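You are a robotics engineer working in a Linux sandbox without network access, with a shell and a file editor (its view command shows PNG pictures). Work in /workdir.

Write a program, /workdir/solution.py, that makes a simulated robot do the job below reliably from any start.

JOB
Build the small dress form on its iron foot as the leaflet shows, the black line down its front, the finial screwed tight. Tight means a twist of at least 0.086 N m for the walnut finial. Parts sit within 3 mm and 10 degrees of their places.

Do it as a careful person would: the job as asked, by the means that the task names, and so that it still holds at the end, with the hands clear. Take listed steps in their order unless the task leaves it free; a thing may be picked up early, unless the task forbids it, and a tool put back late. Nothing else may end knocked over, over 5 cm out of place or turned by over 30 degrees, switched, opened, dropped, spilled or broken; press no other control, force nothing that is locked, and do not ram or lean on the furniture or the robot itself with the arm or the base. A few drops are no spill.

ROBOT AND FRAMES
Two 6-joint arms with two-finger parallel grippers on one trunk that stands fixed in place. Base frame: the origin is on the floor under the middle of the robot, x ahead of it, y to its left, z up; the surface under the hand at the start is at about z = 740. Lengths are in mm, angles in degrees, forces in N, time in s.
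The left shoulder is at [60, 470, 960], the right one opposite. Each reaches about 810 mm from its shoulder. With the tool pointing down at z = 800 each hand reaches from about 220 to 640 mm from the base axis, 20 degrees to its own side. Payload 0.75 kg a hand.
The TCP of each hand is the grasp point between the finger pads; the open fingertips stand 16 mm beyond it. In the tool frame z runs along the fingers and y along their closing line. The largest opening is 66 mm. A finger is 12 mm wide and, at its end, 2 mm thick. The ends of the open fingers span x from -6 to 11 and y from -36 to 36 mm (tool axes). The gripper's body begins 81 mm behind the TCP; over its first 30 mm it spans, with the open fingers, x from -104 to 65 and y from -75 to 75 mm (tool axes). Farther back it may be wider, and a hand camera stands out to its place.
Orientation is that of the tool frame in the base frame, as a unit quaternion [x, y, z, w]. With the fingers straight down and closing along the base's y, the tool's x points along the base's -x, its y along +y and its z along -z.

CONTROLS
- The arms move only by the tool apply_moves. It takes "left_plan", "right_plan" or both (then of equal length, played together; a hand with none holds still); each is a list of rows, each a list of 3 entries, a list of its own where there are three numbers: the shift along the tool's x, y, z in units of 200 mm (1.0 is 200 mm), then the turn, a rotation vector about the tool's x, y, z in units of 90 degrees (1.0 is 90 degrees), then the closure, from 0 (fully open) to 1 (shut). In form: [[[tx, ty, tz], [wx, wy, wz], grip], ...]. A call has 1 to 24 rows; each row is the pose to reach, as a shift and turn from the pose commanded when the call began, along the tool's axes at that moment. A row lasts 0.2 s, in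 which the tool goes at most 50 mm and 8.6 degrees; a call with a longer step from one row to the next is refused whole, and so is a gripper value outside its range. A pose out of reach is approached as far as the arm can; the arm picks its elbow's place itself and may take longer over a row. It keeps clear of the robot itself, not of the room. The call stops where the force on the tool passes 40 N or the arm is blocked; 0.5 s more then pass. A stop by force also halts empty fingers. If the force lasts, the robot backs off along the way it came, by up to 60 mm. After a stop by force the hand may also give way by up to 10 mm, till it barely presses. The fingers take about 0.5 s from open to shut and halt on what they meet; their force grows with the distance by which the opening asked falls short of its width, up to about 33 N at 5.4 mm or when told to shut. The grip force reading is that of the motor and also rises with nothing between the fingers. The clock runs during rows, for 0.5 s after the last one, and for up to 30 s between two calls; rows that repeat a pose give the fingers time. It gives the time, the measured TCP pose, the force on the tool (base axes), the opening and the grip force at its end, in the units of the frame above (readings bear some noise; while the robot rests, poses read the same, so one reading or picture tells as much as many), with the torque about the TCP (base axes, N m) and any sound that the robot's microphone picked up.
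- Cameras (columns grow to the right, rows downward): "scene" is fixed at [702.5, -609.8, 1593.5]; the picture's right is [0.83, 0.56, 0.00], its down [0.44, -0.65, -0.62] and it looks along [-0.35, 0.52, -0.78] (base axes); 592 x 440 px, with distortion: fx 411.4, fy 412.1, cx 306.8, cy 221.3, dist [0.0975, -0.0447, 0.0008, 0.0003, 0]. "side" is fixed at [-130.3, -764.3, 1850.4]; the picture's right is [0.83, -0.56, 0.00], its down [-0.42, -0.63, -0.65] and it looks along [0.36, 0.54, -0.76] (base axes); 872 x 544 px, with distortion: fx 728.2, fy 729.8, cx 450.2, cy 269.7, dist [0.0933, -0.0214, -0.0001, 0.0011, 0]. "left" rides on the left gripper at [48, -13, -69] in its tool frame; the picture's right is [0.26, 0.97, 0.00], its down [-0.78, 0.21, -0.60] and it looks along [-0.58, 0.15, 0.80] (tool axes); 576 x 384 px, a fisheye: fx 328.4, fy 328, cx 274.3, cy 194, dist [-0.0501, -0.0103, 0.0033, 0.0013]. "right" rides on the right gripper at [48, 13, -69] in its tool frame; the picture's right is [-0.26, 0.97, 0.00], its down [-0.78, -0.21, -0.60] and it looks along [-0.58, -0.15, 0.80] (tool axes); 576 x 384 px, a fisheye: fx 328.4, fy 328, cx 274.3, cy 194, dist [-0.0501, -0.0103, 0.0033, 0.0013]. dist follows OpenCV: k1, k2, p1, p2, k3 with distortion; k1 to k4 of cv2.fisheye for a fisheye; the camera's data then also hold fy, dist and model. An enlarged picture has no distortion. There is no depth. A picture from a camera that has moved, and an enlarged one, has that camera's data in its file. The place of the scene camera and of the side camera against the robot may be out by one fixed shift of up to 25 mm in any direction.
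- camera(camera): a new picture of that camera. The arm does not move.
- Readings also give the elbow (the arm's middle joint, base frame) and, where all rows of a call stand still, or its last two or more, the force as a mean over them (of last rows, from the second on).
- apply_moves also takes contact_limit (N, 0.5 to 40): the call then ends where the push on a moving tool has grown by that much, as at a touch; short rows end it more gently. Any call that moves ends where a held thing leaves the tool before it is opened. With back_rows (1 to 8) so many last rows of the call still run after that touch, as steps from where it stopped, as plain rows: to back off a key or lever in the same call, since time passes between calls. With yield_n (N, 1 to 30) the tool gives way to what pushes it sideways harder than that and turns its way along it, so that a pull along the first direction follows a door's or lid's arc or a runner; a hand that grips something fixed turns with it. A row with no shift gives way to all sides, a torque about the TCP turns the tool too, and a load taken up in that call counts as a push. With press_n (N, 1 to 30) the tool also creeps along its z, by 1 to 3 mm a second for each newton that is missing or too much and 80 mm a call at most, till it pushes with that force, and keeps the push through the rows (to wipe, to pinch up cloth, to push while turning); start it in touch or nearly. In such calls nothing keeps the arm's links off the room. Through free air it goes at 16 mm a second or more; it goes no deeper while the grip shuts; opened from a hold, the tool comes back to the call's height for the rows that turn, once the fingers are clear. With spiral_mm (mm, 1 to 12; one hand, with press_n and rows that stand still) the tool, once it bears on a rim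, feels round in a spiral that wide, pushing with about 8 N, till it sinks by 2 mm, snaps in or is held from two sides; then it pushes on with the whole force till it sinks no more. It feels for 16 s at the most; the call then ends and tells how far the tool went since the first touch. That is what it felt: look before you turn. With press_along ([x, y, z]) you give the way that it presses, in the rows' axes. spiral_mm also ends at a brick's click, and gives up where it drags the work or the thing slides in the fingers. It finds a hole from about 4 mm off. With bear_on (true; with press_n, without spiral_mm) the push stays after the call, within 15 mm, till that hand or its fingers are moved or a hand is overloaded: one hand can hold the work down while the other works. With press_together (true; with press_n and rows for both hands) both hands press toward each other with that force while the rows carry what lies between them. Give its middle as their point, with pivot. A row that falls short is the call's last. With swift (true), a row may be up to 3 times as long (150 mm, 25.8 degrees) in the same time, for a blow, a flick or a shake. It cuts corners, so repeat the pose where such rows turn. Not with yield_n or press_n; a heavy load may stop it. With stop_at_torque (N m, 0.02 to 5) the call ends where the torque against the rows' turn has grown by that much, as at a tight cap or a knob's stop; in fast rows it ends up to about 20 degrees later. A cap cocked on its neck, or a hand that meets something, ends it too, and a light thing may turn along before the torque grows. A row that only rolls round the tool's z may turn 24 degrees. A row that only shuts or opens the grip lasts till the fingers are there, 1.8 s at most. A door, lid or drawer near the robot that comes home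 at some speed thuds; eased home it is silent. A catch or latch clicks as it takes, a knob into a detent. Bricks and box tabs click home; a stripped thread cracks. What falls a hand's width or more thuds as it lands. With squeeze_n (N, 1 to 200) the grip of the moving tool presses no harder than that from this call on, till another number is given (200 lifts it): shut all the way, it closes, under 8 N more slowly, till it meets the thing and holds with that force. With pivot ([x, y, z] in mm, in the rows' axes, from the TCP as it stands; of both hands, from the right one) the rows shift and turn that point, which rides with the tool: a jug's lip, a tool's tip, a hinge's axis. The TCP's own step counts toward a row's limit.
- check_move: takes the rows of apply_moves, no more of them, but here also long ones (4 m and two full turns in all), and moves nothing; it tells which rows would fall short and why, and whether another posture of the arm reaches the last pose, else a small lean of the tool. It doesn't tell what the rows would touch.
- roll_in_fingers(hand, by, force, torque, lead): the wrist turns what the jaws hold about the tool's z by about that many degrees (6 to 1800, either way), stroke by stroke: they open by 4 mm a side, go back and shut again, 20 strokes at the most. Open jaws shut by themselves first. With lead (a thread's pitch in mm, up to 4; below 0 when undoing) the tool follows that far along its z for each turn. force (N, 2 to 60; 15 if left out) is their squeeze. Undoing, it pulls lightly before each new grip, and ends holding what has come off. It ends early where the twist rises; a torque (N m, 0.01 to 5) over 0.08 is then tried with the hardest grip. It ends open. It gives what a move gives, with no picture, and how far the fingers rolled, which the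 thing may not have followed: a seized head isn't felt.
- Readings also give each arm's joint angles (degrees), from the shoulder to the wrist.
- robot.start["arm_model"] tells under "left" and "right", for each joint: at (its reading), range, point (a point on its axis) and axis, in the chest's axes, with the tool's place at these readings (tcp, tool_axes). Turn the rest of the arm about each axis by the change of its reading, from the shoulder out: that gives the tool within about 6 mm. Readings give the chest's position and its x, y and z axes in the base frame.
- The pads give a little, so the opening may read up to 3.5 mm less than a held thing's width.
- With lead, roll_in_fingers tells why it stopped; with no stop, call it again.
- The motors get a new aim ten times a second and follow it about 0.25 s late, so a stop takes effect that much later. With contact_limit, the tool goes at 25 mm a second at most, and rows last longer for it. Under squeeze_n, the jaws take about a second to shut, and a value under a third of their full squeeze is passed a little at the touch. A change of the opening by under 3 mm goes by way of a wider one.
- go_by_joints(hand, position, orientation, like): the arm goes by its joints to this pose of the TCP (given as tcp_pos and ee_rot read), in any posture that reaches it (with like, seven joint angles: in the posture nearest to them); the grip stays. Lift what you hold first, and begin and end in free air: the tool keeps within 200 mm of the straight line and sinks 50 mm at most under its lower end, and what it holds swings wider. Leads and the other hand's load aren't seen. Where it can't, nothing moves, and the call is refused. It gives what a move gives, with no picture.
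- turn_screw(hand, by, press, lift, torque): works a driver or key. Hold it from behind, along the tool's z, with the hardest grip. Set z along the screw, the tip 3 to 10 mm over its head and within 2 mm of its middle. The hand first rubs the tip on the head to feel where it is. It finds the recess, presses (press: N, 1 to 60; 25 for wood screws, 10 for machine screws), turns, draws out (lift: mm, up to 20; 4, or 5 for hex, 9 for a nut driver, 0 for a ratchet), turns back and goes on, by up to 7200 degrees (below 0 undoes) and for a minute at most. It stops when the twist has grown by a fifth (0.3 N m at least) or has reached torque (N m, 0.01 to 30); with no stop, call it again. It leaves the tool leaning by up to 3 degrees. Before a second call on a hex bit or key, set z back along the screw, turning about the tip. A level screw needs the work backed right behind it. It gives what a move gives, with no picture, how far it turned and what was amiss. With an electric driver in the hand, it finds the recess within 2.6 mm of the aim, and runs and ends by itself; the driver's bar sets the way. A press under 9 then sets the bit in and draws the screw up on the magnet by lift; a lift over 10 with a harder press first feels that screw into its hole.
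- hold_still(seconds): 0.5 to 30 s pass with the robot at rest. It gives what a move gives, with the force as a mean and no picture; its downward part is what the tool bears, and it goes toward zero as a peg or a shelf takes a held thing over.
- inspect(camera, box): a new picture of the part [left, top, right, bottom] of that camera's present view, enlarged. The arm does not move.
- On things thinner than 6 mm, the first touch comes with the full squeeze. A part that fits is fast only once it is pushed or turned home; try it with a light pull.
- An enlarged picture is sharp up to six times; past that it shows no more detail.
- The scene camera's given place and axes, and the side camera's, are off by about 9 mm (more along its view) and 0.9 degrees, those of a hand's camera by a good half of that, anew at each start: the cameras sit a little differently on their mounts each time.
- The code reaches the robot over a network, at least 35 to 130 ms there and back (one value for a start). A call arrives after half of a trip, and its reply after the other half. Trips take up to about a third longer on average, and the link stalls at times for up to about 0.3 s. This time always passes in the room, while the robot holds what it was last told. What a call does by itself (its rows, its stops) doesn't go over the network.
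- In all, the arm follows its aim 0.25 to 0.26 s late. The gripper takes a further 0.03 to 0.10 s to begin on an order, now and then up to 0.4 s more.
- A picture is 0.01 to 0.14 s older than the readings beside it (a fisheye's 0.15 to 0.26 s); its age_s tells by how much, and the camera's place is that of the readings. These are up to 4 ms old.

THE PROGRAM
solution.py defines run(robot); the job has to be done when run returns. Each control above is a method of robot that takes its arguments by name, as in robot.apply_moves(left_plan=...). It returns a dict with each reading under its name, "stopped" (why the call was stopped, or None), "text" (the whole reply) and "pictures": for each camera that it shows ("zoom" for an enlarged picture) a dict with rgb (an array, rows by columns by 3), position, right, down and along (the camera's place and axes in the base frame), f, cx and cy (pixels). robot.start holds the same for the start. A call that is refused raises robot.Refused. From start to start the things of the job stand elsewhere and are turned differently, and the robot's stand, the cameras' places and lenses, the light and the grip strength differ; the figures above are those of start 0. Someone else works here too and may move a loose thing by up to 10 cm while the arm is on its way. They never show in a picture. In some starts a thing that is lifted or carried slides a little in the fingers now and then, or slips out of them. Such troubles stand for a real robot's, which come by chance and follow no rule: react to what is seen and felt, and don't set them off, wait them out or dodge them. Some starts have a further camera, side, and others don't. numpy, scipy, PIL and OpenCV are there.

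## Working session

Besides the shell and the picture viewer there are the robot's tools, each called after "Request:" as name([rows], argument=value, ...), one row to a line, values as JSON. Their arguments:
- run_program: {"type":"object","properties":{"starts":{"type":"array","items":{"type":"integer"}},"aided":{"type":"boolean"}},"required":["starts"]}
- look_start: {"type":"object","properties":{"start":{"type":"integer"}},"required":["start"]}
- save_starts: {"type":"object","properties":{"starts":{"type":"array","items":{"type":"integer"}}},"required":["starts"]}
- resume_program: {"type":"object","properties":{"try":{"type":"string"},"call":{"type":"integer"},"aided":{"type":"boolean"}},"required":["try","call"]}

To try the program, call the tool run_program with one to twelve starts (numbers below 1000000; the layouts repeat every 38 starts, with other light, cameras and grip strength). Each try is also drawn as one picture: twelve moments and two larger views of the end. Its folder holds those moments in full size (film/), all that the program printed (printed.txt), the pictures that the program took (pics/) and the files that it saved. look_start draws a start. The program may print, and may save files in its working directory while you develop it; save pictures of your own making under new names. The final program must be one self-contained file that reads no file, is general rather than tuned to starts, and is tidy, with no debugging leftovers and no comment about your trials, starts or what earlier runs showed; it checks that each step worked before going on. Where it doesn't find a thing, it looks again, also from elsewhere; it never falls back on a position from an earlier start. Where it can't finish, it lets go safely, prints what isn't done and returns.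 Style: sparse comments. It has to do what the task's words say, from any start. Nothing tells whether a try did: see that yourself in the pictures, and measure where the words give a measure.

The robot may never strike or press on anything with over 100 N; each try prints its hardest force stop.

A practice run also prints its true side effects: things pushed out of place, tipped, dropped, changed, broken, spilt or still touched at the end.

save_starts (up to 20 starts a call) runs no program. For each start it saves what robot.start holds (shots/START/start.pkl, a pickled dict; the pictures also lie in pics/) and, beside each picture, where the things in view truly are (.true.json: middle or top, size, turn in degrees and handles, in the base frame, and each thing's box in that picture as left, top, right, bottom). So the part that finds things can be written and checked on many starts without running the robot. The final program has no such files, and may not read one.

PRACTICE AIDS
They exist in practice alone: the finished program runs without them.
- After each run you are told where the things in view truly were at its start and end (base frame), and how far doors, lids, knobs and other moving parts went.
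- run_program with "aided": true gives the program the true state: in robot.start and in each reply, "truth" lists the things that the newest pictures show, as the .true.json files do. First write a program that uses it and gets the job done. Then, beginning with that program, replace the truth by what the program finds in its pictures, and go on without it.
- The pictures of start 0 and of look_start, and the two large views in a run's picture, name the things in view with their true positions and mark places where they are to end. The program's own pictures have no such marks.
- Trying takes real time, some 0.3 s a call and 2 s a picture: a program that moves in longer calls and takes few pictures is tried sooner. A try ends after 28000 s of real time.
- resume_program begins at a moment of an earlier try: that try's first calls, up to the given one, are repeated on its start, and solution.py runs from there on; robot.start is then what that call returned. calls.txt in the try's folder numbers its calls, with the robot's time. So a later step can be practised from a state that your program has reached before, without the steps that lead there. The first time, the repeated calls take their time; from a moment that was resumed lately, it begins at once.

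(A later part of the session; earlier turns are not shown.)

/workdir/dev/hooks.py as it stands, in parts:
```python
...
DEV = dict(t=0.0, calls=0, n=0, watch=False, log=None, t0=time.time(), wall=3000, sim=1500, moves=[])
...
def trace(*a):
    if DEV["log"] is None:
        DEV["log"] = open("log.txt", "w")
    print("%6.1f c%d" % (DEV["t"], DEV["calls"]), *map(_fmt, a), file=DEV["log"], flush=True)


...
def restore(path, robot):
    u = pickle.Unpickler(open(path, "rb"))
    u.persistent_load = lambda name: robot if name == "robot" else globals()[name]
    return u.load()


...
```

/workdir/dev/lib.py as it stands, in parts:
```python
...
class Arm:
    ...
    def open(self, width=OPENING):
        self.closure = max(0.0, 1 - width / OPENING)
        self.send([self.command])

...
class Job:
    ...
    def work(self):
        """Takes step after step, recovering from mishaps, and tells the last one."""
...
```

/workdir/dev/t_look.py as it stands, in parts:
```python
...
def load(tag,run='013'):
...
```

```bash
cd /workdir && cat src/f_plan.py
```

```text
# ---------------------------------------------------------------- planning

STANDOFF = 60.0
LEANS = (0, 12, -12, 22, -22, 30, -30, 37, -37, 44, -44, 53, -53)
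PAD_HEIGHTS = {"column": 44, "plate": 9.5, "hem": 14, "waist": 15, "rib": 18, "ring": 9.2, "finial": 15}
STAND = (118, -122)  # How far the upper front edge of the robot's stand lies ahead of the shoulders and above them.


def block(x0, x1, y0, y1, z0, z1):
    sides = [np.linspace(a, b, math.ceil((b - a) / 24) + 1) for a, b in ((x0, x1), (y0, y1), (z0, z1))]
    return np.array([p for p in itertools.product(*sides) if any(v in (s[0], s[-1]) for v, s in zip(p, sides))])


# The rail, the camera, the bracket and the wrist.
HAND_POINTS = np.r_[block(-24, 24, -79, 79, -97, -71), block(24, 68, -26, 26, -90, -66),
                    block(-117, -35, -28, 28, -135, -90), block(-36, 36, -36, 36, -225, -100)]
FINGER_POINTS = np.concatenate([np.linspace(a, b, 6) for a, b in zip(FINGER.points, FINGER.points[4:])])
FOREARM_POINTS = block(-24, 24, -24, 24, 0, LINK)[::2]


def backed(T, distance):
    return T @ pose((0, 0, -distance))


class Grip:
    """A pose of the tool in a part's frame: pads at a point, closing line turned by yaw, fingers leaning about it."""

    def __init__(self, point, yaw, lean, width, cost=0.0, frame=np.eye(4)):
        self.pose = placed(frame @ hinge("z", yaw) @ hinge("y", 180 - lean), PAD, point)
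        self.point, self.lean, self.width, self.cost = point, lean, width, cost + abs(lean) / 30
        self.opening = min(OPENING, width + 24, 2.1 * width)

    @property
    def slant(self):
        return between(self.pose[:3, 2], -UP)


def grips_for(part, T):
    """The grips worth trying on a part that rests as in pose T."""
    body, tilt, upward = part.solids[0], tilt_of(T), bearing(T[2, :3])
    height, width = PAD_HEIGHTS.get(part.name, 12), np.ptp(body.corners[:, 1])
    if part.slab and 50 < tilt < 130:
        point = part.middle + heading(upward) * (max(part.solids[1].corners @ heading(upward)) + 9)
        return [Grip(point, yaw, lean, part.height, 2, hinge("z", upward) @ hinge("y", 90))
                for lean in LEANS for yaw in (90, -90)]
    if part.round and tilt < 60:
        return [Grip(UP * (height + abs(lean) / 20), upward + yaw, lean, width)
                for lean in LEANS for yaw in range(0, 360, 15)]
    if part.round:
        return [Grip(UP * share * part.height, upward + yaw, side * lean, width, abs(0.6 - share))
                for lean in (37, 44, 53, 66, 78, 90, 102, 114, 126, 134) for side in (1, -1)
                for yaw in (0, 15, -15, 180, 165, 195) for share in (0.6, 0.2)[:1 + (part.height > 40 and lean > 60)]]
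    if tilt > 90:
        return [Grip((0, body.middle[1], 0.3 * part.height), yaw, wrap(180 + lean), width)
                for lean in LEANS for yaw in (0, 180)]
    if part.name == "shoulder":  # Its sides taper: only its peg gives a hold.
        return peg_grips(part, 0)
    return peg_grips(part, 2) + [Grip((0, body.middle[1], height + abs(lean) / 30), yaw, lean, width)
                                 for lean in LEANS for yaw in (0, 180)]


def peg_grips(part, cost):
    """Across the peg's flats, a little askew, or from corner to corner."""
    a, b, c, d = part.solids[1].points[:4]
    holds = [(UP * part.height, skew, d[1] - a[1] + abs(skew) / 4, abs(skew) / 8) for skew in (0, 20, -20)]
    holds += [((p + q) / 2, bearing(q - p) + 90, norm(q - p), 3) for p, q in ((c, d), (a, c), (b, d))]
    return [Grip(point + UP * (7.3 + abs(lean) / 25), yaw + turn, lean, width, cost + worse)
            for point, yaw, width, worse in holds for turn in (0, 180) for lean in LEANS]


def set_down_attitudes(part, grip, start, upright):
    """How to hold a part as it is let go: as it lay at the start, upright, or leaning so that it falls upright."""
    if not upright:
        poses = [placed(start, part.middle, (0, 0, 0))]
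    elif grip.slant < 60:
        poses = [spin(0)]
    else:
        poses = [pose(turn=unit(np.cross(UP, grip.pose[:3, 2])) * (grip.slant - lean)) for lean in (58, 50)]
    points = np.r_[part.corners, finger_ends(grip.pose, grip.width)]
    return [raised(T, -apply(T, points)[:, 2].min()) for T in poses]


class Planner:
    def __init__(self, bench):
        self.bench = bench
        self.builder = self.site = self.dock = None
        self.berth = 30

    def body(self, arm, q, width, load=None):
        tool = arm.fk(q)
        forearm = hinge("z", q[0], arm.shoulder) @ hinge("y", q[1]) @ hinge("y", q[2], (CRANK, 0, LINK))
        finger = FINGER_POINTS + [0, width / 2, 0]
        hand = np.r_[finger, finger * [1, -1, 1], HAND_POINTS]
        if load:
            hand = np.r_[hand, apply(inv(arm.grip), load.corners[::2])]
        return np.r_[apply(tool, hand), apply(forearm, FOREARM_POINTS)]

    def clearance(self, points, things, berth=8):
        """The least distance from the parts, the leaflet, the robot's own stand and, less strictly, the ground."""
        bench = self.bench
        if bench.leaflet.pose is None:
            return np.minimum(points[:, 2] - bench.table - 120, 730 - points[:, 0]).min()
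        least = (points[:, 2] - bench.table - BOARD[2] * (bench.on_board(points) > -1)).min() + 3
        least = min(least, (points[:, [0, 2]] - bench.arms[0].shoulder[[0, 2]] - STAND).max(1).min())
        x, y, z = apply(inv(bench.leaflet.pose), points).T
        back, half, top = LEAFLET
        least = min(least, np.maximum.reduce([0.87 * (z * back / top - x), np.abs(y) - half, z - top]).min() - 8)
        for part, T in things:
            near = points[norm(points - apply(T, part.middle)) < part.radius + 40]
            if len(near):
                stacked = T[2, 3] > bench.table + 25
                least = min(least, part.distance(apply(inv(T), near)).min() - berth * stacked)
        return least

    def room(self, arm, postures):
        """The clearance of an arm, as it is now loaded, from everything, the other arm included."""
        points = np.concatenate([self.body(arm, q, arm.width if arm.load else OPENING, arm.load) for q in postures])
        other = self.other(arm)
        balls = apply(other.tool, [(0, 0, -25), (-25, 0, -105), (0, 0, -195)])
        apart = (norm(points[:, None] - balls) - [70, 100, 60]).min()
        return min(apart, self.clearance(points, self.bench.standing(arm.load)))

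    def other(self, arm):
        return next(a for a in self.bench.arms if a is not arm)

    def route(self, arm, goal):
        """Postures that lead to the goal through free air."""
        start = arm.aim

        def lifted(q, z):
            T = arm.fk(q)
            if z <= T[2, 3]:
                return q
            inward = -heading(q[0])
            return next((p for d in range(0, 200, 15)
                         if (p := arm.solve(moved(T, UP * (z - T[2, 3]) + inward * d), 3)) is not None), q)

        def free(stations, margin):
            for a, b in zip(stations, stations[1:]):
                n = int(np.max(np.abs(b - a) / [2, 2, 3, 6, 6, 10])) + 3
                sweep = np.linspace(a, b, n)[1:-1]
                needed = min([margin] + [self.room(arm, [q]) - 2 for q in (a, b) if q is start or q is goal])
                ends = [self.room(arm, [q]) for q in (a, b) if q is not start and q is not goal]
                if min([self.room(arm, sweep), *ends]) < needed or n > 9 and self.room(arm, sweep[3:-3]) < margin:
                    return False
            return True

        top = max(arm.fk(q)[2, 3] for q in (start, goal))
        heights = sorted([top] + [self.bench.table + z for z in (0, 110, 160, 230, 300, 370, 430)])
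        ways = [[lifted(start, z), lifted(goal, z)] for z in heights]
        detours = [[a, np.r_[a[0], PARK[1:]], np.r_[b[0], PARK[1:5], b[5]], b] for a, b in ways[::2]]
        ways += [[lifted(start, z), via, lifted(via, arm.fk(goal)[2, 3]), lifted(goal, z)]
                 for z in self.bench.table + np.array([75, 110, 160]) for via in self.waypoints(arm, goal, z)]
        detours += [[lifted(start, z), lifted(via, z), via] for z in heights[-3::2]
                    for via in self.waypoints(arm, goal, arm.fk(goal)[2, 3])]
        if arm.load:
            ways.sort(key=lambda way: self.exposure(arm, [start, *way, goal]))
        ways += detours
        for margin in (22, 10, 2):
            for way in ways:
                stations = [start] + [q for q in way if q is not start and q is not goal] + [goal]
                if free(stations, margin):
                    return stations[1:]
        raise Trouble(f"the {arm.side} arm finds no free way")

    def waypoints(self, arm, goal, z):
        """Postures like the goal, at a height over places of the board that are not far out of the way."""
        start, end, places = arm.tool[:3, 3], arm.fk(goal), self.board_grid(70, 60)
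        detour = across(places, start) + across(places, end[:3, 3]) - across(start, end[:3, 3])
        poses = [placed(spin(bearing(place - arm.shoulder) - goal[0]) @ end, (0, 0, 0), (*place[:2], z))
                 for place in places[detour < 220]]
        return [q for T in poses if (q := arm.solve(T, 5)) is not None]

    def exposure(self, arm, stations):
        """How much harm a slip along the way could do: more from high up, near the table's edge and over parts."""
        poses = [arm.fk(q) for a, b in zip(stations, stations[1:]) for q in np.linspace(a, b, 6)]
        rows = np.array([max(norm(shift) / 40, norm(turn) / 7) for shift, turn in map(gap, poses, poses[1:])])
        points = np.array(poses)[:, :3, 3]
        points = (points[1:] + points[:-1]) / 2
        height = np.maximum(points[:, 2] - self.bench.table - 30, 0)
        harm = 0.05 + height / 700 + np.exp(-np.maximum(self.bench.from_brink(points), 0) / (20 + 0.3 * height))
        for part, _ in self.bench.standing(arm.load):
            harm += 0.15 * (across(points, part.centre) < part.half.mean() + arm.load.half.mean() + 10)
        return rows @ harm

    def gaze(self, arm, point, distance, roll=None, slants=range(0, 90, 10), aside=40):
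        """A posture whose camera sees a point `aside` degrees off the fingers, at one of the slants from plumb."""
        outward = bearing(point - arm.shoulder)
        options = []
        for s, a, r in itertools.product(slants, range(-90, 91, 30), range(-160, 180, 20)):
            sight = hinge("z", outward + a, point) @ hinge("y", 180 - s) @ hinge("z", r, (0, 0, -distance))
            q = arm.solve(placed(sight @ hinge("y", aside), arm.camera.mount[:3, 3], sight[:3, 3]), 8)
            if q is not None:
                turn = np.abs(q - arm.aim).max() / 2 if roll is None else abs(wrap(r - roll))
                options.append((abs(s - slants[0]) * 3 + abs(a) / 2 + turn, q))
        return next((q for _, q in sorted(options, key=lambda o: o[0]) if self.room(arm, [q]) > 25), None)

    def display(self, arm):
        """A posture that holds the load upright over the board, beside the form and toward the other arm."""
        apart = self.other(arm).shoulder[1] - self.site[1, 3]
        for more, ahead, height in itertools.product((0, -30, 40), (0, -40, -80), (220, 320)):
            point = self.site[:3, 3] + [ahead, math.copysign(max(abs(apart) - 680, 150) + more, apart), height]
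            T = placed(spin(bearing(point - arm.shoulder) - arm.aim[0]) @ levelled(arm.tool, -UP), PAD, point)
            if (q := arm.solve(T, 5)) is not None and self.room(arm, [q]) > 25:
                return q
        return None

    def reaches(self, arm, T, grip, things):
        """The posture for a grip on a part at pose T, if there is room for it. May narrow the grip's opening."""
        tool = T @ grip.pose
        q = arm.solve(tool, 9) if tool[2, 2] < -0.5 else None
        if q is None or (above := arm.solve(backed(tool, STANDOFF), 4)) is None:
            return None
        if self.clearance(self.body(arm, above, OPENING), things, self.berth) > 8:
            for opening in (grip.opening, min(grip.opening, grip.width + 8)):
                if self.clearance(self.body(arm, q, opening), things, self.berth) > 2.9:
                    grip.opening = opening
                    return q
        return None

    def pickups(self, arm, part, T, things, most=np.inf):
        """The grips by which an arm can take a part at pose T, the best first."""
        options = []
        for grip in grips_for(part, T):
            if grip.cost <= most and (q := arm.solve(T @ grip.pose, 9)) is not None:
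                askew = abs(T[2, :3] @ grip.pose[:3, 1])
                options.append((grip.cost + askew + (abs(q[5] - arm.aim[5]) + abs(q[5]) + abs(q[3])) / 400, grip))
        return (grip for _, grip in sorted(options, key=lambda o: o[0])
                if self.reaches(arm, T, grip, things) is not None)

    def stack(self, part):
        """The form on its site as it will stand before that part goes on, and the part's seat."""
        kit, T = self.bench.kit, self.site
        below = []
        for lower in kit[:kit.index(part)]:
            below.append((lower, T))
            T = raised(T, lower.height)
        return below, T

    def later(self, part):
        """The things that will stand about when it is that part's turn."""
        kit = self.bench.kit
        return self.stack(part)[0] + self.bench.standing(*kit[:kit.index(part) + 1])

    def mounting_grip(self, part, T):
        """A straight grip by which the builder can both take the part from pose T and seat it."""
        seat = self.stack(part)[1]
        options = []
        for grip in itertools.islice(self.pickups(self.builder, part, T, self.later(part), 0), 6):
            if (q := self.builder.solve(seat @ grip.pose, 6)) is not None:
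                options.append((abs(q[5] - self.builder.ik(T @ grip.pose)[5]) + 10 * len(options), grip))
        return min(options, key=lambda o: o[0])[1] if options else None

    def off_lane(self, points, site):
        """Distance from the line along which the foot slides to a site."""
        start = self.bench.kit[0].pose[:2, 3]
        way, offsets = site[:2] - start, points[..., :2] - start
        return norm(offsets - way * np.clip(offsets @ way / (way @ way + 1e-6), 0, 1)[..., None])

    def board_grid(self, margin, spacing=20):
        x, y = BOARD[:2] - margin
        return apply(self.bench.board.pose, [(a, b, 0) for a in np.linspace(-x, x, int(2 * x / spacing) + 1)
                                             for b in np.linspace(-y, y, int(2 * y / spacing) + 1)])

    def choose_site(self):
        """The arm that builds, a place for the foot over which it can hold its hand upright, and a dock nearby
        where the other arm can leave parts for it."""
        foot = self.bench.kit[0]
        loose = [part for part, T in self.bench.standing(foot) if across(T[:3, 3], foot.centre) > 10]
        places = np.array([part.centre for part in loose]).reshape(-1, 3)
        sizes = np.array([part.half.max() for part in loose])
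        docks, options = self.board_grid(25), []
        for arm in self.bench.arms:
            fetched = (across(places, arm.shoulder) > 590).sum()
            cost = (np.maximum(across(docks, self.other(arm).shoulder) - 580, 0) / 50
                    + np.maximum(across(docks, arm.shoulder) - 570, 0)
                    + np.maximum(130 - self.bench.from_brink(docks), 0) / 35
                    + (across(docks[:, None], places) < 50 + sizes).sum(1))
            for site in [foot.pose[:3, 3], *self.board_grid(72)]:
                if 330 < across(site, arm.shoulder) < 460:
                    docking = cost + np.maximum(175 - across(docks, site), 0) / 15
                    blocking = (self.off_lane(places, site) < 68 + sizes) | (across(places, site) < 125)
                    total = (across(site, foot.centre) / 100 + 1.5 * blocking.sum() + fetched
                             + max(180 - self.bench.from_brink(site), 0) / 50)
                    options.append((total + docking.min() * (fetched > 0), arm, site, docks[docking.argmin()]))
        if not options:
            raise Trouble("neither arm can work over the board")
        _, self.builder, site, self.dock = min(options, key=lambda o: o[0])
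        self.site = placed(foot.pose, (0, 0, 0), site)

    def foot_astray(self):
        return across(self.bench.kit[0].centre, self.site[:3, 3]) > 15

    def haul(self, grip):
        """Postures that draw the foot to its site, the hand righting itself on the way."""
        foot = self.bench.kit[0]
        start, way = foot.pose @ grip.pose, (self.site - foot.pose)[:3, 3] * [1, 1, 0]
        way += unit(way) * 10
        return [self.builder.ik(placed(start @ hinge("y", max(grip.lean - 12, 0) * s), PAD,
                                       apply(start, PAD) + way * s - 2 * UP))
                for s in np.linspace(0, 1, int(norm(way) / 14) + 5)]

    def hauling_grip(self):
        foot = self.bench.kit[0]
        outward = bearing(foot.centre + self.site[:3, 3] - 2 * self.builder.shoulder) - yaw_of(foot.pose)
        for lean in range(12, 54, 3):
            grip = Grip(UP * 25, outward, lean, 27)
            if self.reaches(self.builder, foot.pose, grip, []) is not None:
                return grip
        raise Trouble("the foot is out of reach")

    def lane(self):
        """Points that the foot and the hand will sweep through."""
        foot, grip = self.bench.kit[0], self.hauling_grip()
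        rims = [apply(foot.pose, oval(z, 64, n=24)) + (self.site - foot.pose)[:3, 3] * s
                for s in np.linspace(0.1, 1, 15) for z in (2, 20)]
        return np.concatenate(rims + [self.body(self.builder, q, grip.opening) for q in self.haul(grip)[::2]])

    def in_the_way(self):
        """A part that lies in the foot's lane, or could not be reached once the form stands."""
        lane = self.lane() if self.foot_astray() else None
        for part, T in self.bench.standing(self.bench.kit[0]):
            if lane is not None and part.distance(apply(inv(T), lane)).min() < 6:
                return part
            if not self.within_reach(part, self.later(part)) and self.within_reach(part, self.bench.standing(part)):
                return part
        return None

    def within_reach(self, part, things):
        return any(any(self.pickups(arm, part, part.pose, things)) for arm in self.bench.arms)

    def relocation(self, part, for_later):
        """An arm, a grip and a pose on the board from which the builder can mount the part, or None.
        A part on its side may first have to be laid so that the builder can stand it up."""
        things = self.bench.standing(part)
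        lying, steepest = tilt_of(part.pose) > 60, 130 if part.slab else 60
        for most, upright in [(1.9, True), (np.inf, True)] + [(np.inf, False)] * lying:
            for arm in (self.builder, self.other(self.builder)):
                grips = (grip for grip in self.pickups(arm, part, part.pose, things, most)
                         if grip.slant < steepest or not upright)
                grips = list(itertools.islice(grips, 150))
                for grip, T in self.settings(arm, part, grips[::1 + len(grips) // 45], part.pose, for_later, upright):
                    if (self.mounting_grip(part, self.stood(T)) if upright else
                            any(g.slant < steepest for g in self.pickups(self.builder, part, T, things))):
                        return arm, grip, T
        return None

    def stood(self, T):
        return raised(levelled(T), self.bench.board.pose[2, 3] - T[2, 3])

    def settings(self, arm, part, grips, start, for_later=False, upright=True):
        """Grips and free poses on the board in which an arm can set down a part taken at `start`, the best first."""
        things = self.bench.standing(part)
        lane = self.lane() if self.foot_astray() else np.zeros((1, 3))
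        others = np.concatenate([lane[lane[:, 2] < self.bench.table + 90], *(apply(T, p.corners) for p, T in things)])
        places = self.board_grid(22)
        space = np.min([across(places, other.centre) - other.half.mean() for other, _ in things], 0)
        space = np.minimum(space, self.off_lane(places, self.site[:3, 3]) - 64)
        if for_later:
            space = np.minimum(space, across(places, self.dock) - 50)
        space -= part.half.mean()
        apart, reach = across(places, self.site[:3, 3]), across(places, self.builder.shoulder)
        cost = np.maximum(50 - space, 0) * 4 + np.maximum(180 - apart, 0) * 3 + np.maximum(reach - 550, 0)
        cost += np.maximum((40 if upright else 80) - self.bench.on_board(places), 0) * 2
        cost += np.maximum(130 - self.bench.from_brink(places), 0) * 3
        cost += across(places, start[:3, 3] if arm is self.builder else arm.shoulder)
        usable = (space > 8) & (reach > 250) & (reach < 578) & (across(places, arm.shoulder) < 740) & bool(grips)
        holds = [(grip, arm.ik(start @ grip.pose), spin(-bearing((A @ grip.pose)[:3, :3] @ [0.05, 0, 1])) @ A)
                 for grip in grips for A in set_down_attitudes(part, grip, start, upright)]
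        for place in places[usable][np.argsort(cost[usable])][:80]:
            options = []
            for (grip, taken, attitude), yaw in itertools.product(holds, range(0, 360, 30)):
                T = hinge("z", bearing(place - arm.shoulder) + yaw, place) @ attitude
                if (q := arm.solve(T @ grip.pose, 9)) is not None:
                    options.append((grip.cost + np.abs(q - taken).max() / 150 + abs(taken[5]) / 400, grip, T))
            for _, grip, T in sorted(options, key=lambda o: o[0])[:12]:
                if part.distance(apply(inv(T), others)).min() > 9 and self.reaches(arm, T, grip, things) is not None:
                    yield grip, T
```

```bash
cd /workdir && cat dev/build.py dev/hooks.py; grep -h "twists" runs/020_start*/log.txt; cat runs/020_start4/printed.txt; ls runs/020_start4 runs | head -80
```

```text
import glob,sys,re
def source(extra=(),strip=False):
    s=''.join(open(f).read() for f in sorted(glob.glob('/workdir/src/*.py')))
    if strip: s=re.sub(r'^ *(trace|watch|checkpoint)\(.*\n','',s,flags=re.M)
    return s+''.join(open(f).read() for f in extra)
if __name__=='__main__':
    open('/workdir/solution.py','w').write(source(sys.argv[1:],len(sys.argv)==1)); open('/workdir/dev/lib.py','w').write(source())


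# ---------------------------------------------------------------- DEV HOOKS
import os, pickle, time, traceback
np.set_printoptions(precision=1, suppress=True, linewidth=220)
DEV = dict(t=0.0, calls=0, n=0, watch=False, log=None, t0=time.time(), wall=3000, sim=1500, moves=[])


class Halt(BaseException):
    pass


def _fmt(v):
    return "%.1f" % v if isinstance(v, (float, np.floating)) else str(v)


def trace(*a):
    if DEV["log"] is None:
        DEV["log"] = open("log.txt", "w")
    print("%6.1f c%d" % (DEV["t"], DEV["calls"]), *map(_fmt, a), file=DEV["log"], flush=True)


def save(tag, im):
    os.makedirs("v", exist_ok=True)
    DEV["n"] += 1
    cv2.imwrite("v/%03d_%s.jpg" % (DEV["n"], tag), im[..., ::-1], [1, 92])
    return DEV["n"]


def watch(job, tag):
    if DEV["watch"]:
        v = job.fixed[0].take(job.seat()[:3, 3] + UP * 10, 70)
        trace("watch", save("w_%s_%s" % (job.kit[min(job.built, 12)].name, tag), v.rgb))


def _over(view, items):
    im = np.ascontiguousarray(view.rgb).copy()
    for part, T, col in items:
        p, px, _ = view.outline(part, T, 260)
        for x, y in np.round(px[view.clear(p)]).astype(int):
            im[y, x] = col
    return im


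class Spy:
    def __init__(self, robot):
        self._r, self.start, self.Refused = robot, robot.start, robot.Refused

    def __getattr__(self, name):
        f = getattr(self._r, name)

        def call(**k):
            if DEV["calls"] <= 1:
                DEV["t0"] = time.time()
            if time.time() - DEV["t0"] > DEV["wall"] or DEV["t"] > DEV["sim"] or os.path.exists("/workdir/STOP"):
                raise Halt()
            r = f(**k)
            DEV["calls"] += 1
            DEV["t"] = r.get("time", DEV["t"])
            DEV["last"] = r
            if r.get("stopped"):
                trace("STOPPED", name, r["stopped"])
            for line in r["text"].splitlines():
                if "sound" in line.lower() or "heard" in line.lower():
                    trace("SOUND", line)
            return r
        return call


def _wrap(cls, name, after=None, before=None):
    f = getattr(cls, name)

    def g(self, *a, **k):
        if before:
            before(self, *a, **k)
        r = f(self, *a, **k)
        if after:
            after(self, r, *a, **k)
        return r
    setattr(cls, name, g)


def _looked(job, r, camera, part, T, *a, **k):
    view, fit = r
    if view is None:
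        return trace("look", part.name, "NO VIEW")
    n = save(part.name, _over(view, [(part, fit.pose, (0, 255, 255))] if fit else [(part, T, (255, 0, 255))]))
    if not fit or fit.quality < SURE or DEV.get("keep"):
        pickle.dump(dict(rgb=view.rgb, f=view.f, centre=view.centre, pose=view.pose, T=T, name=part.name, args=(a[:2], {}),
                         fingers=[b[1] for b in view.blockers], poses=[p.pose for p in job.kit]), open("v/%03d.pkl" % n, "wb"))
    trace("look", n, camera.name, part.name, *(("q%.2f s%.2f" % (fit.quality, fit.share), *gap(T, fit.pose)) if fit else ("NONE",)))


def _surveyed(job, r):
    for a in job.arms:
        trace("cal", a.side, a.offset, a.camera.error, job.bench.table)
    for p in job.kit + [job.bench.board, job.bench.leaflet]:
        trace(" ", p.name, *((p.pose[:3, 3], yaw_of(p.pose), tilt_of(p.pose)) if p.pose is not None else ("MISSING",)))


def _grip(g):
    return "grip(z%.0f y%.0f l%.0f o%.0f)" % (g.point[2], bearing(g.pose[:3, 1]) - 90, g.lean, g.opening)


_wrap(View, "__init__", lambda s, r, picture, *a: setattr(s, "rgb", picture["rgb"]))
_wrap(Job, "look_at", _looked)
_wrap(Job, "survey", _surveyed)
_wrap(Job, "close_on", lambda s, r, arm, part, grip: trace("closed w", arm.width, *gap(part.pose @ grip.pose, arm.tool)),
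      lambda s, arm, part, grip: trace("== TAKE", part.name, arm.side, _grip(grip), part.pose[:3, 3]))
_wrap(Job, "put", None, lambda s, arm, T: trace("put", T[:3, 3], tilt_of(T)))
_wrap(Planner, "choose_site", lambda s, r: trace("site", s.builder.side, s.site[:3, 3], s.dock))
_wrap(Arm, "send", lambda s, r, *a, **k: DEV["moves"].append(dict(c=DEV["calls"], side=s.side, command=s.command, motors=s.motors, aim=s.aim - s.offset, trend=s.trend, sag=s.sag, n=len(a[0]), load=s.load and s.load.name, force=r[s.side + "_wrist_force"], torque=r[s.side + "_wrist_torque"], who=[f.name for f in traceback.extract_stack()[-9:] if f.name not in ("g", "<lambda>")])))
_wrap(Job, "hunt", lambda s, r, parts, near=None: parts and trace("hunted", [(p.name, p.pose is not None and (p.pose[:3, 3], round(tilt_of(p.pose)))) for p in parts]))


def _scanned(bench, hits, view, parts, beyond=60, tumbled=False):
    if beyond > 60 and DEV.setdefault("scans", 0) < 30:
        DEV["scans"] += 1
        n = save("scan", _over(view, [(p, f.pose, (0, 255, 255)) for p, f in hits]))
        pickle.dump(dict(rgb=view.rgb, f=view.f, centre=view.centre, pose=view.pose, names=[p.name for p in parts],
                         fingers=[b[1] for b in view.blockers], poses=[p.pose for p in bench.kit], board=bench.board.pose,
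                         leaflet=bench.leaflet.pose, table=bench.table), open("v/%03d.pkl" % n, "wb"))
        trace("scan", n, view.camera.name, *["%s q%.2f t%d %s;" % (p.name, f.quality, tilt_of(f.pose), f.pose[:3, 3].round()) for p, f in hits])


_wrap(Bench, "scan", _scanned)


class _Pickler(pickle.Pickler):
    def persistent_id(self, o):
        if isinstance(o, Spy):
            return "robot"
        return o.__name__ if isinstance(o, type) and globals().get(o.__name__) is o else None


def checkpoint(job, tag):
    os.makedirs("state", exist_ok=True)
    cams = job.fixed + [a.camera for a in job.arms]
    for c in cams:
        c.lens = dict(c.lens, rgb=np.zeros(c.lens["rgb"].shape[:2] + (0,)))
    _Pickler(open("state/%04d_%s.pkl" % (DEV["calls"], tag), "wb")).dump(job)


def restore(path, robot):
    u = pickle.Unpickler(open(path, "rb"))
    u.persistent_load = lambda name: robot if name == "robot" else globals()[name]
    return u.load()


_run = run


def run(robot):
    try:
        pickle.dump(robot.start, open("start.pkl", "wb"))
        DEV.get("main", _run)(Spy(robot))
    except Halt:
        trace("HALT")
    except Exception:
        trace(traceback.format_exc())
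    pickle.dump(DEV["moves"], open("moves.pkl", "wb"))
    trace("END cpu %.0f wall %.0f" % (time.process_time(), time.time() - DEV["t0"]))
 819.7 c512 twists [ 0.  0.  0.  9.  8.  8.  6.  7. 10. 13.  9. 11. 14. 14.] 4.0
 840.1 c528 twists [ 0.  0.  0.  6.  5. 13. 11. 11. 11. 15. 11. 16.] 3.0
 702.4 c457 twists [ 0.  0.  0. 11. 13. 14.] 3.0
 805.8 c502 twists [ 0.  0.  0. 10.  6.  7. 10.  4. 12. 11.  7. 10.  6. 11. 15. 20.] 4.0
 851.8 c544 twists [ 0.   0.   0.  11.5  9.5  9.5  7.5 13.5  8.5 11.5 14.5 17.5] 2.5
 701.9 c472 twists [ 0.  0.  0. 11.  6. 10. 11. 11. 16.] 4.0
 754.4 c495 twists [ 0.  0.  0.  8. 12.  9. 13. 13. 15.] 5.0
 790.1 c527 twists [ 0.  0.  0. 12. 14. 12.] 5.0
 860.8 c560 twists [ 0.  0.  0.  9.  9. 10. 14. 11. 14.] 4.0
 733.3 c498 twists [ 0.  0.  0.  8. 12. 10. 14. 16.] 4.0
 844.3 c537 twists [ 0.  0.  0.  8. 13. 13. 14.] 4.0
 738.5 c509 twists [ 0.  0.  0. 13. 16. 15.] 4.0
The dress form is built and its finial is tight.
runs:
002_start0
003_start0
004_start0
005_start0
005_start114
005_start38
005_start76
006_start0
006_start1
006_start10
006_start11
006_start13
006_start14
006_start17
006_start2
006_start4
006_start6
006_start7
006_start9
007_start0
007_start1
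007_start6
008_start0
008_start10
008_start13
008_start2
008_start4
008_start7
008_start8
008_start9
009_start7
010_start7
011_start7
012_start7
013_start1
013_start10
013_start12
013_start15
013_start16
013_start18
013_start19
013_start3
013_start4
013_start40
013_start5
013_start9
015_start1
015_start12
016_start12
017_start12
018_start1
018_start10
018_start12
018_start15
018_start16
018_start18
018_start19
018_start3
018_start4
018_start40
018_start5
018_start9
019_start41
019_start43
019_start45
019_start50
019_start54
019_start56
020_start15
020_start16
020_start38
020_start39
020_start4
020_start44
020_start46
020_start48
020_start49
020_start51
020_start52
```

```bash
cd /workdir && ls runs/020_start4 runs/020_start4/film; tail -30 runs/020_start4/calls.txt | cut -c1-200; tail -25 runs/020_start4/log.txt | cut -c1-200
```

```text
runs/020_start4:
calls.txt
film
film.png
log.txt
moves.pkl
pics
printed.txt
solution.py
start.pkl
state
v

runs/020_start4/film:
00_0s.png
01_42s.png
02_77s.png
03_122s.png
04_156s.png
05_220s.png
06_276s.png
07_385s.png
08_477s.png
09_660s.png
10_774s.png
11_869s.png
526 825.7 s apply_moves
527 827.7 s apply_moves
528 829.8 s apply_moves
529 829.9 s inspect
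530 830.9 s apply_moves
531 831.9 s apply_moves
532 832.9 s apply_moves
533 833.9 s apply_moves
534 839.4 s apply_moves
535 844.4 s apply_moves
536 845.2 s apply_moves
537 846.0 s apply_moves
538 846.9 s apply_moves
539 847.7 s apply_moves
540 848.5 s apply_moves
541 849.3 s apply_moves
542 850.2 s apply_moves
543 851.0 s apply_moves
544 851.8 s apply_moves
545 855.4 s apply_moves
546 857.6 s apply_moves
547 859.5 s apply_moves
548 860.9 s apply_moves
549 861.9 s apply_moves
550 862.7 s apply_moves
551 863.7 s apply_moves
552 864.8 s apply_moves
553 866.4 s apply_moves
554 866.5 s inspect
555 869.2 s apply_moves
 750.6 c485 twist 0.05 -62.9 24.9
 752.2 c486 twist 0.01 33.9 24.9
 753.8 c487 twist 0.05 130.6 24.9
 759.0 c491 look 78 left finial q0.86 s1.00 [-0.6  0.5 -0.9] [ 0.9 -0.9 -0.8]
 764.2 c495 twist 0.06 -63.0 24.5
 765.9 c496 twist 0.01 33.6 24.5
 767.5 c497 twist 0.03 130.0 24.5
 772.6 c501 look 79 left finial q0.82 s1.00 [-0.1  0.  -0.8] [ 0.1  0.2 -0.1]
 776.2 c504 twist 0.02 -63.5 25.0
 777.9 c505 twist 0.02 33.4 25.0
 779.5 c506 twist 0.04 130.0 25.0
 784.7 c510 look 80 left finial q0.85 s1.00 [ 0.5  0.1 -1. ] [-0.5 -0.5 -1.5]
 793.7 c514 twist 0.01 -63.0 24.4
 798.3 c515 twist 0.03 33.8 24.4
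 802.9 c516 twist 0.02 130.4 24.4
 808.4 c520 look 81 left finial q0.84 s1.00 [-0.2  0.1 -0.7] [ 0.1 -0.1 -0.7]
 815.0 c523 twist 0.02 -63.2 24.9
 819.7 c524 twist 0.02 33.6 24.9
 824.3 c525 twist 0.02 130.4 24.9
 829.8 c529 look 82 left finial q0.85 s1.00 [-0.2 -0.5 -0.8] [-0.8  0.2 -3.1]
 839.4 c534 twist 0.06 -63.0 24.8
 844.4 c535 twist 0.12 33.8 24.4
 851.8 c544 twists [ 0.   0.   0.  11.5  9.5  9.5  7.5 13.5  8.5 11.5 14.5 17.5] 2.5
 866.4 c554 look 83 left finial q0.87 s1.00 [-1.1  0.9 -0.7] [ 0.3  0.5 -0.1]
 869.2 c555 END cpu 38 wall 1664
```

View /workdir/runs/020_start4/film.png

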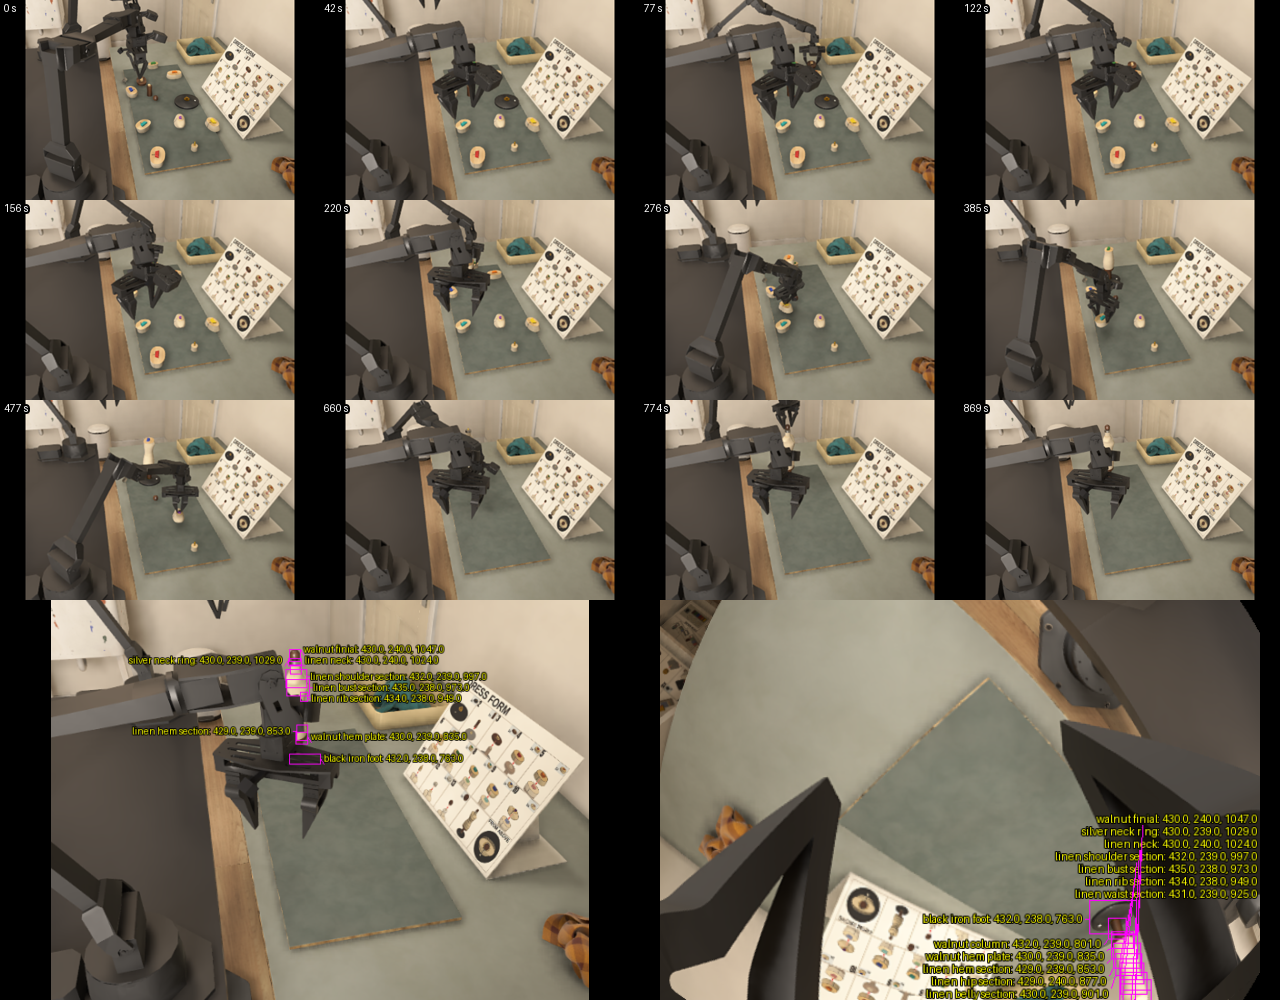

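```bash
cd /workdir && for f in dev/x1.py dev/x2.py dev/x3.py dev/x4.py; do echo "#### $f"; cat $f | head -70; done; ls runs | grep -E "^01[4-7]|^009|^01[012]"
```

```text
#### dev/x1.py
DEV.update(watch=True, wall=420, sim=1e9)
def main(robot):
    job = restore("/workdir/runs/008_start7/state/0526_step.pkl", robot)
    arm = job.plan.builder; part = job.kit[12]
    grip = job.plan.mounting_grip(part, part.pose)
    grip.pose = grip.pose @ pose((1.5, 0, 0))
    job.pick(arm, part, grip)
    seat = job.engage(arm)
    trace("in hand", inv(arm.grip)[:3, 3])
    checkpoint(job, "hover"); watch(job, "hover")
    job.lower(arm, seat, 5); job.lower(arm, seat, 4, 3); job.check_load(arm); watch(job, "low")
    checkpoint(job, "low")
    for by in (360, 1440, 1440, 1440):
        reply = arm.read(robot.roll_in_fingers(hand=arm.side, by=by, force=15, torque=0.12, lead=1))
        trace(reply["text"], *gap(seat, arm.load_pose), [k for k in reply])
        job.look_at(arm.camera, part, arm.load_pose); watch(job, "rolled")
        if "twist" in reply["text"] or reply["stopped"]:
            break
DEV["main"] = main
#### dev/x2.py
DEV.update(watch=True, wall=600, sim=1e9, keep=True)
def roll(arm, angle, step=22.9, **options):
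    n = math.ceil(abs(angle - arm.command[5]) / step)
    path = list(np.linspace(arm.command, np.r_[arm.command[:5], angle], n + 1)[1:])
    k = min(24, int(170 / step))
    for first in range(0, n, k):
        try:
            r = arm.send(path[first:first + k], **options)
        except Trouble as t:
            trace(DEV["last"]["text"])
            return False
        trace("rolled", arm.motors[5], "lag", 10 * (arm.motors - arm.command), "w", arm.width, "F", r[arm.side + "_wrist_force"], "T", r[arm.side + "_wrist_torque"], "g", r[arm.side + "_grip_force"], arm.tool[:3, 3])
    arm.aim = arm.joints
    return True
def see(job, arm, seat):
    part, ring = job.kit[12], job.kit[11]
    view = arm.camera.take(seat[:3, 3] + UP * 8, 40)
    f = job.bench.spot(view, part, [raised(seat, 3)], 10, (4, 4, 4, 2, 2, 6))
    _looked(job, (view, f), arm.camera, part, seat)
    g = job.bench.spot(view, ring, [ring.pose], 10, (4, 4, 4, 2, 2, 6), [(part.solids[0], f.pose if f else seat, 1.0)])
    _looked(job, (view, g), arm.camera, ring, ring.pose)
    if f:
        trace("finial in tool", apply(inv(arm.tool), apply(f.pose, UP * 14)))
def main(robot):
    job = restore("/workdir/runs/008_start7/state/0526_step.pkl", robot)
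    arm = job.plan.builder; part = job.kit[12]
    grip = job.plan.mounting_grip(part, part.pose)
    grip.pose = grip.pose @ pose((1.5, 0, 0))
    job.pick(arm, part, grip)
    seat = job.engage(arm)
    trace("in hand", inv(arm.grip)[:3, 3])
    job.lower(arm, seat, 5); job.lower(arm, seat, 3, 3); job.check_load(arm); watch(job, "low")
    arm.relax(); arm.follow([arm.aim], 0)
    checkpoint(job, "low")
    for stroke in range(9):
        free = roll(arm, 160, stop_at_torque=0.06, squeeze_n=10)
        watch(job, "rolled")
        if not free:
            break
        arm.open(arm.width + 14)
        see(job, arm, seat)
        roll(arm, -160)
        see(job, arm, seat)
        checkpoint(job, "open")
        arm.shut()
    checkpoint(job, "stopped")
    r = robot.hold_still(seconds=1); trace(r["text"][:330])
    arm.open(arm.width + 14)
    see(job, arm, seat); watch(job, "end")
DEV["main"] = main
#### dev/x3.py
DEV.update(watch=True, wall=800, sim=1e9, keep=False)
def show(arm, r):
    trace("rolled", arm.motors[5], "lag", 10 * (arm.motors - arm.command), "w", arm.width, "F", r[arm.side + "_wrist_force"], "T", r[arm.side + "_wrist_torque"], "g", r[arm.side + "_grip_force"], arm.tool[:3, 3])
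def roll(arm, angle, step=22.9, **options):
    n = math.ceil(abs(angle - arm.command[5]) / step)
    path = list(np.linspace(arm.command, np.r_[arm.command[:5], angle], n + 1)[1:])
    k = min(24, int(170 / step))
    for first in range(0, n, k):
        try:
            r = arm.send(path[first:first + k], **options)
        except Trouble as t:
            trace(DEV["last"]["text"], [k for k in DEV["last"]], path[first][5], path[1][5] - path[0][5])
            return False
        show(arm, r)
    arm.aim = arm.joints
    return True
def main(robot):
    job = restore("/workdir/runs/008_start7/state/0526_step.pkl", robot)
    arm = job.plan.builder; part = job.kit[12]
    grip = job.plan.mounting_grip(part, part.pose)
    grip.pose = grip.pose @ pose((1.5, 0, 1))
    job.pick(arm, part, grip)
    seat = job.engage(arm)
    job.lower(arm, seat, 5); job.lower(arm, seat, 3); job.check_load(arm); watch(job, "low")
    arm.relax(); arm.follow([arm.aim], 0)
    height = 6
    for stroke in range(10):
        free = roll(arm, 150, 22.9 if height > 1.2 else 5, stop_at_torque=0.06)
        if not free:
            break
        arm.open(46)
        roll(arm, -160)
        _, fit = job.look_at(arm.camera, part, arm.load_pose, 10, (4, 4, 4, 2, 2, 6))
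        trace("finial in tool", apply(inv(arm.tool), apply(fit.pose, UP * 14)), "to seat", gap(seat, fit.pose)[0])
        T = placed(levelled(arm.load_pose), part.middle, apply(fit.pose, part.middle))
        height = T[2, 3] - seat[2, 3]
        arm.grip = placed(levelled(inv(T) @ arm.tool, -UP), (1, 0, 22.5), (0, 0, 0))
        if tilt_of(arm.load_pose) > 1.5 or abs(gap(T, arm.load_pose)[0][2]) > 1.5:
            arm.glide(T @ arm.grip); arm.learn()
        job.line_up(arm, T, arm.load_pose[2, 3] - T[2, 3])
        trace("centred", *gap(T, arm.load_pose))
        arm.follow([arm.aim], 0)
        arm.shut()
    watch(job, "stopped")
    checkpoint(job, "stopped")
    show(arm, arm.read(robot.hold_still(seconds=1)))
    for k in range(16):
        try:
            show(arm, arm.send([arm.command + [0, 0, 0, 0, 0, 2]] * 2))
        except Trouble:
            break
        if k % 4 == 3:
            watch(job, "twist")
    for k in range(4):
        show(arm, arm.send([arm.command - [0, 0, 0, 0, 0, 2]] * 2))
    arm.open(46)
    watch(job, "end")
DEV["main"] = main
#### dev/x4.py


def _main(robot):
    job = Job(robot)
    arm = job.arms[1]
    arm.reset(PARK)
    arm.grip = placed(pose(turn=(0, 180, 0)), FINIAL_HOLD, (0, 0, 0))
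    rng = np.random.default_rng(1)
    base = pose((350, -190, 1024), (0, 0, 44))
    arm.travel([arm.ik(raised(base, 34) @ arm.grip)])
    rec = []

    def err(T):
        return job.nudge(arm, T, 10)[3:5] * 3.88

    for k in range(80):
        mode = k % 4
        T = moved(base, np.r_[rng.uniform(-15, 15, 2), 0])
        arm.glide(raised(T, 34) @ arm.grip, 20, 0); arm.learn()
        arm.glide(raised(T, 22) @ arm.grip, 7); arm.learn()
        arm.glide(raised(T, 14) @ arm.grip, 4, 0)
        E = [err(T)]
        job.line_up(arm, T, 10); E.append(err(T))
        h0 = arm.load_pose[2, 3] - T[2, 3]
        goal = np.where(SHOULDER, arm.joints + job.nudge(arm, T, 7), arm.aim)
        goal = np.where(WRIST, arm.joints + job.nudge(arm, T, 10), goal)
        arm.follow(np.linspace(arm.aim, goal, [2, 4, 9, 16][mode])[1:], 0)
        E.append(err(T))
        rec.append((mode, np.array(E), h0, arm.load_pose[2, 3] - T[2, 3]))
    pickle.dump(rec, open("rec.pkl", "wb"))


DEV["main"] = _main
009_start7
010_start7
011_start7
012_start7
015_start1
015_start12
016_start12
017_start12
```

```bash
cd /workdir && python3 - <<'E'
import pickle,glob,numpy as np
for d in sorted(glob.glob('runs/020_start*')):
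    m=pickle.load(open(d+'/moves.pkl','rb'))
    rows=[r for r in m if 'screw' in r['who'] and 'run_down' not in r['who'] and 'roll' in r['who']]
    print(d[9:], ' '.join('%.0f:%.2f'%(r['motors'][5],r['torque'][2]) for r in rows[-9:]))
E
```

```text
start15 -77:0.15 -74:0.18 -72:0.18 -127:-0.05 -100:0.01 -120:-0.06 -107:0.07 -113:-0.01 -112:0.04
start16 -49:0.18 -46:0.14 -44:0.19 -99:-0.06 -72:0.03 -92:-0.05 -79:0.04 -85:-0.03 -84:0.04
start38 -82:0.14 -79:0.16 -76:0.17 -131:-0.07 -104:0.05 -124:-0.04 -111:0.00 -117:0.03 -116:0.06
start39 -69:0.15 -66:0.19 -64:0.24 -119:-0.03 -91:0.03 -112:-0.03 -99:0.04 -105:-0.05 -103:0.01
start4 51:0.14 53:0.17 56:0.20 1:0.00 28:0.05 8:-0.03 21:0.05 15:-0.05 17:0.07
start44 -75:0.15 -73:0.15 -71:0.20 -125:-0.07 -98:0.01 -118:-0.01 -106:0.05 -112:-0.05 -110:0.02
start46 -73:0.18 -70:0.18 -68:0.20 -123:-0.03 -96:0.06 -116:-0.08 -103:0.04 -109:-0.05 -108:0.04
start48 -83:0.17 -81:0.19 -78:0.17 -133:-0.05 -106:0.04 -126:-0.05 -113:0.05 -119:-0.02 -118:0.01
start49 -71:0.18 -69:0.15 -66:0.18 -121:-0.04 -94:0.06 -114:-0.01 -101:0.04 -107:-0.06 -106:0.02
start51 -79:0.14 -77:0.18 -74:0.20 -129:-0.06 -102:0.03 -122:-0.04 -109:0.03 -115:-0.02 -114:0.06
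start52 -76:0.17 -74:0.17 -71:0.18 -127:-0.06 -99:0.08 -119:-0.04 -107:0.05 -112:-0.04 -111:0.03
start55 -28:0.17 -26:0.20 -23:0.19 -78:-0.09 -51:0.06 -71:-0.05 -58:0.03 -64:-0.05 -63:0.02
```

```bash
cd /workdir && f=$(ls shots/0/*.true.json shots/0/pics/*.true.json 2>/dev/null | head -1); echo $f; python3 -c "
import json,sys
d=json.load(open('$f')); print(type(d)); print(json.dumps(d)[:1800])"; ls runs/020_start55/state | tail -4; ls runs/020_start39/state | tail -3
```

```text
shots/0/pics/000_left.true.json
<class 'dict'>
{"time_s": 0.0, "things": [{"name": "black iron foot", "centre": [522.0, -60.0, 763.0], "size": [120.0, 120.0, 29.0], "yaw": -90.0, "tilt": 0, "foot_top_z": [749.0, 778.0], "box": [65, 83, 135, 118]}, {"name": "walnut column", "centre": [375.0, 62.0, 781.0], "size": [27.0, 27.0, 64.0], "yaw": 30.0, "tilt": 0, "foot_top_z": [749.0, 813.0], "box": [205, 30, 240, 70]}, {"name": "walnut hem plate", "centre": [406.0, 267.0, 760.0], "size": [84.0, 53.0, 22.0], "yaw": 85.0, "tilt": 0, "foot_top_z": [749.0, 771.0], "box": [353, 102, 417, 155]}, {"name": "linen hem section", "centre": [433.0, -435.0, 765.0], "size": [88.0, 56.0, 33.0], "yaw": 43.0, "tilt": 0, "foot_top_z": [749.0, 782.0], "box": [-55, 49, -47, 67]}, {"name": "linen hip section", "centre": [480.0, 83.0, 765.0], "size": [88.0, 56.0, 33.0], "yaw": -113.0, "tilt": 0, "foot_top_z": [749.0, 782.0], "box": [183, 100, 253, 167]}, {"name": "linen belly section", "centre": [578.0, -378.0, 765.0], "size": [80.0, 52.0, 33.0], "yaw": 178.0, "tilt": 0, "foot_top_z": [749.0, 782.0], "box": [-56, 97, -25, 151]}, {"name": "linen waist section", "centre": [315.0, 297.0, 765.0], "size": [63.0, 44.0, 33.0], "yaw": 48.0, "tilt": 0, "foot_top_z": [749.0, 782.0], "box": [417, 46, 466, 109]}, {"name": "linen rib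 section", "centre": [597.0, -228.0, 765.0], "size": [72.0, 52.0, 33.0], "yaw": -24.0, "tilt": 0, "foot_top_z": [749.0, 782.0]}, {"name": "linen bust section", "centre": [306.0, 53.0, 765.0], "size": [79.0, 56.0, 33.0], "yaw": 85.0, "tilt": 0, "foot_top_z": [749.0, 782.0], "box": [193, -52, 282, 13]}, {"name": "linen shoulder section", "centre": [353.0, -269.0, 765.0], "size": [90.0, 50.0, 33.0], "yaw": -22.0, "tilt": 0, "foot_top_z": [749.0, 782.0], "box": [-33, -51, 34, 40]}, {"name": "linen neck", "centre": [551.0, -305.0, 76
0351_step.pkl
0365_step.pkl
0393_step.pkl
0414_step.pkl
0348_step.pkl
0374_step.pkl
0396_step.pkl
```

```bash
cd /workdir && python3 -c "
import json
d=json.load(open('shots/0/pics/000_left.true.json')); print(d['things'][10:14], list(d))"
cat > dev/x6.py <<'E'


DEV.update(wall=1500, sim=1e9)


def _yaws(job, tag):
    seen = {}
    for name in ("scene", "left", "right"):
        t = job.robot.camera(camera=name)["truth"]
        t = t["things"] if isinstance(t, dict) and "things" in t else t
        if isinstance(t, dict):
            t = [x for v in t.values() for x in (v["things"] if isinstance(v, dict) else v)]
        for thing in t:
            seen[thing["name"]] = thing
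    out = []
    for p in job.kit:
        n = [k for k in seen if k.replace(" section", "").endswith(p.name)]
        out.append(seen[n[0]].get("yaw") if n else None)
    trace("YAWS", tag, out)


def main(robot):
    job = restore("/workdir/runs/020_start55/state/0414_step.pkl", robot)
    arm = job.plan.builder
    run_down = job.run_down

    def rd(a):
        r = run_down(a)
        _yaws(job, "down")
        roll = arm.roll

        def rl(*a, **k):
            roll(*a, **k)
            _yaws(job, "roll %.1f twist %.2f" % (a[0], arm.twist))
        arm.roll = rl
        return r
    job.run_down = rd
    job.work()
    _yaws(job, "end")


DEV["main"] = main
E
python3 dev/build.py dev/hooks.py dev/x6.py
```

```text
[{'name': 'linen neck', 'centre': [551.0, -305.0, 769.0], 'size': [27.0, 27.0, 40.0], 'yaw': 177.0, 'tilt': 0, 'foot_top_z': [749.0, 789.0], 'box': [-33, 108, -11, 135]}, {'name': 'silver neck ring', 'centre': [373.0, -58.0, 754.0], 'size': [29.0, 29.0, 10.0], 'yaw': -175.0, 'tilt': 0, 'foot_top_z': [749.0, 759.0], 'box': [105, 2, 139, 35]}, {'name': 'walnut finial', 'centre': [427.0, -23.0, 761.0], 'size': [26.0, 26.0, 25.0], 'yaw': 56.0, 'tilt': 0, 'foot_top_z': [749.0, 774.0], 'box': [123, 57, 152, 85]}, {'name': 'dress form work board', 'centre': [462.0, -60.0, 744.0], 'size': [780.0, 330.0, 9.0], 'yaw': -90.0, 'tilt': 0, 'foot_top_z': [740.0, 749.0], 'box': [-71, -120, 447, 248]}] ['time_s', 'things']
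```

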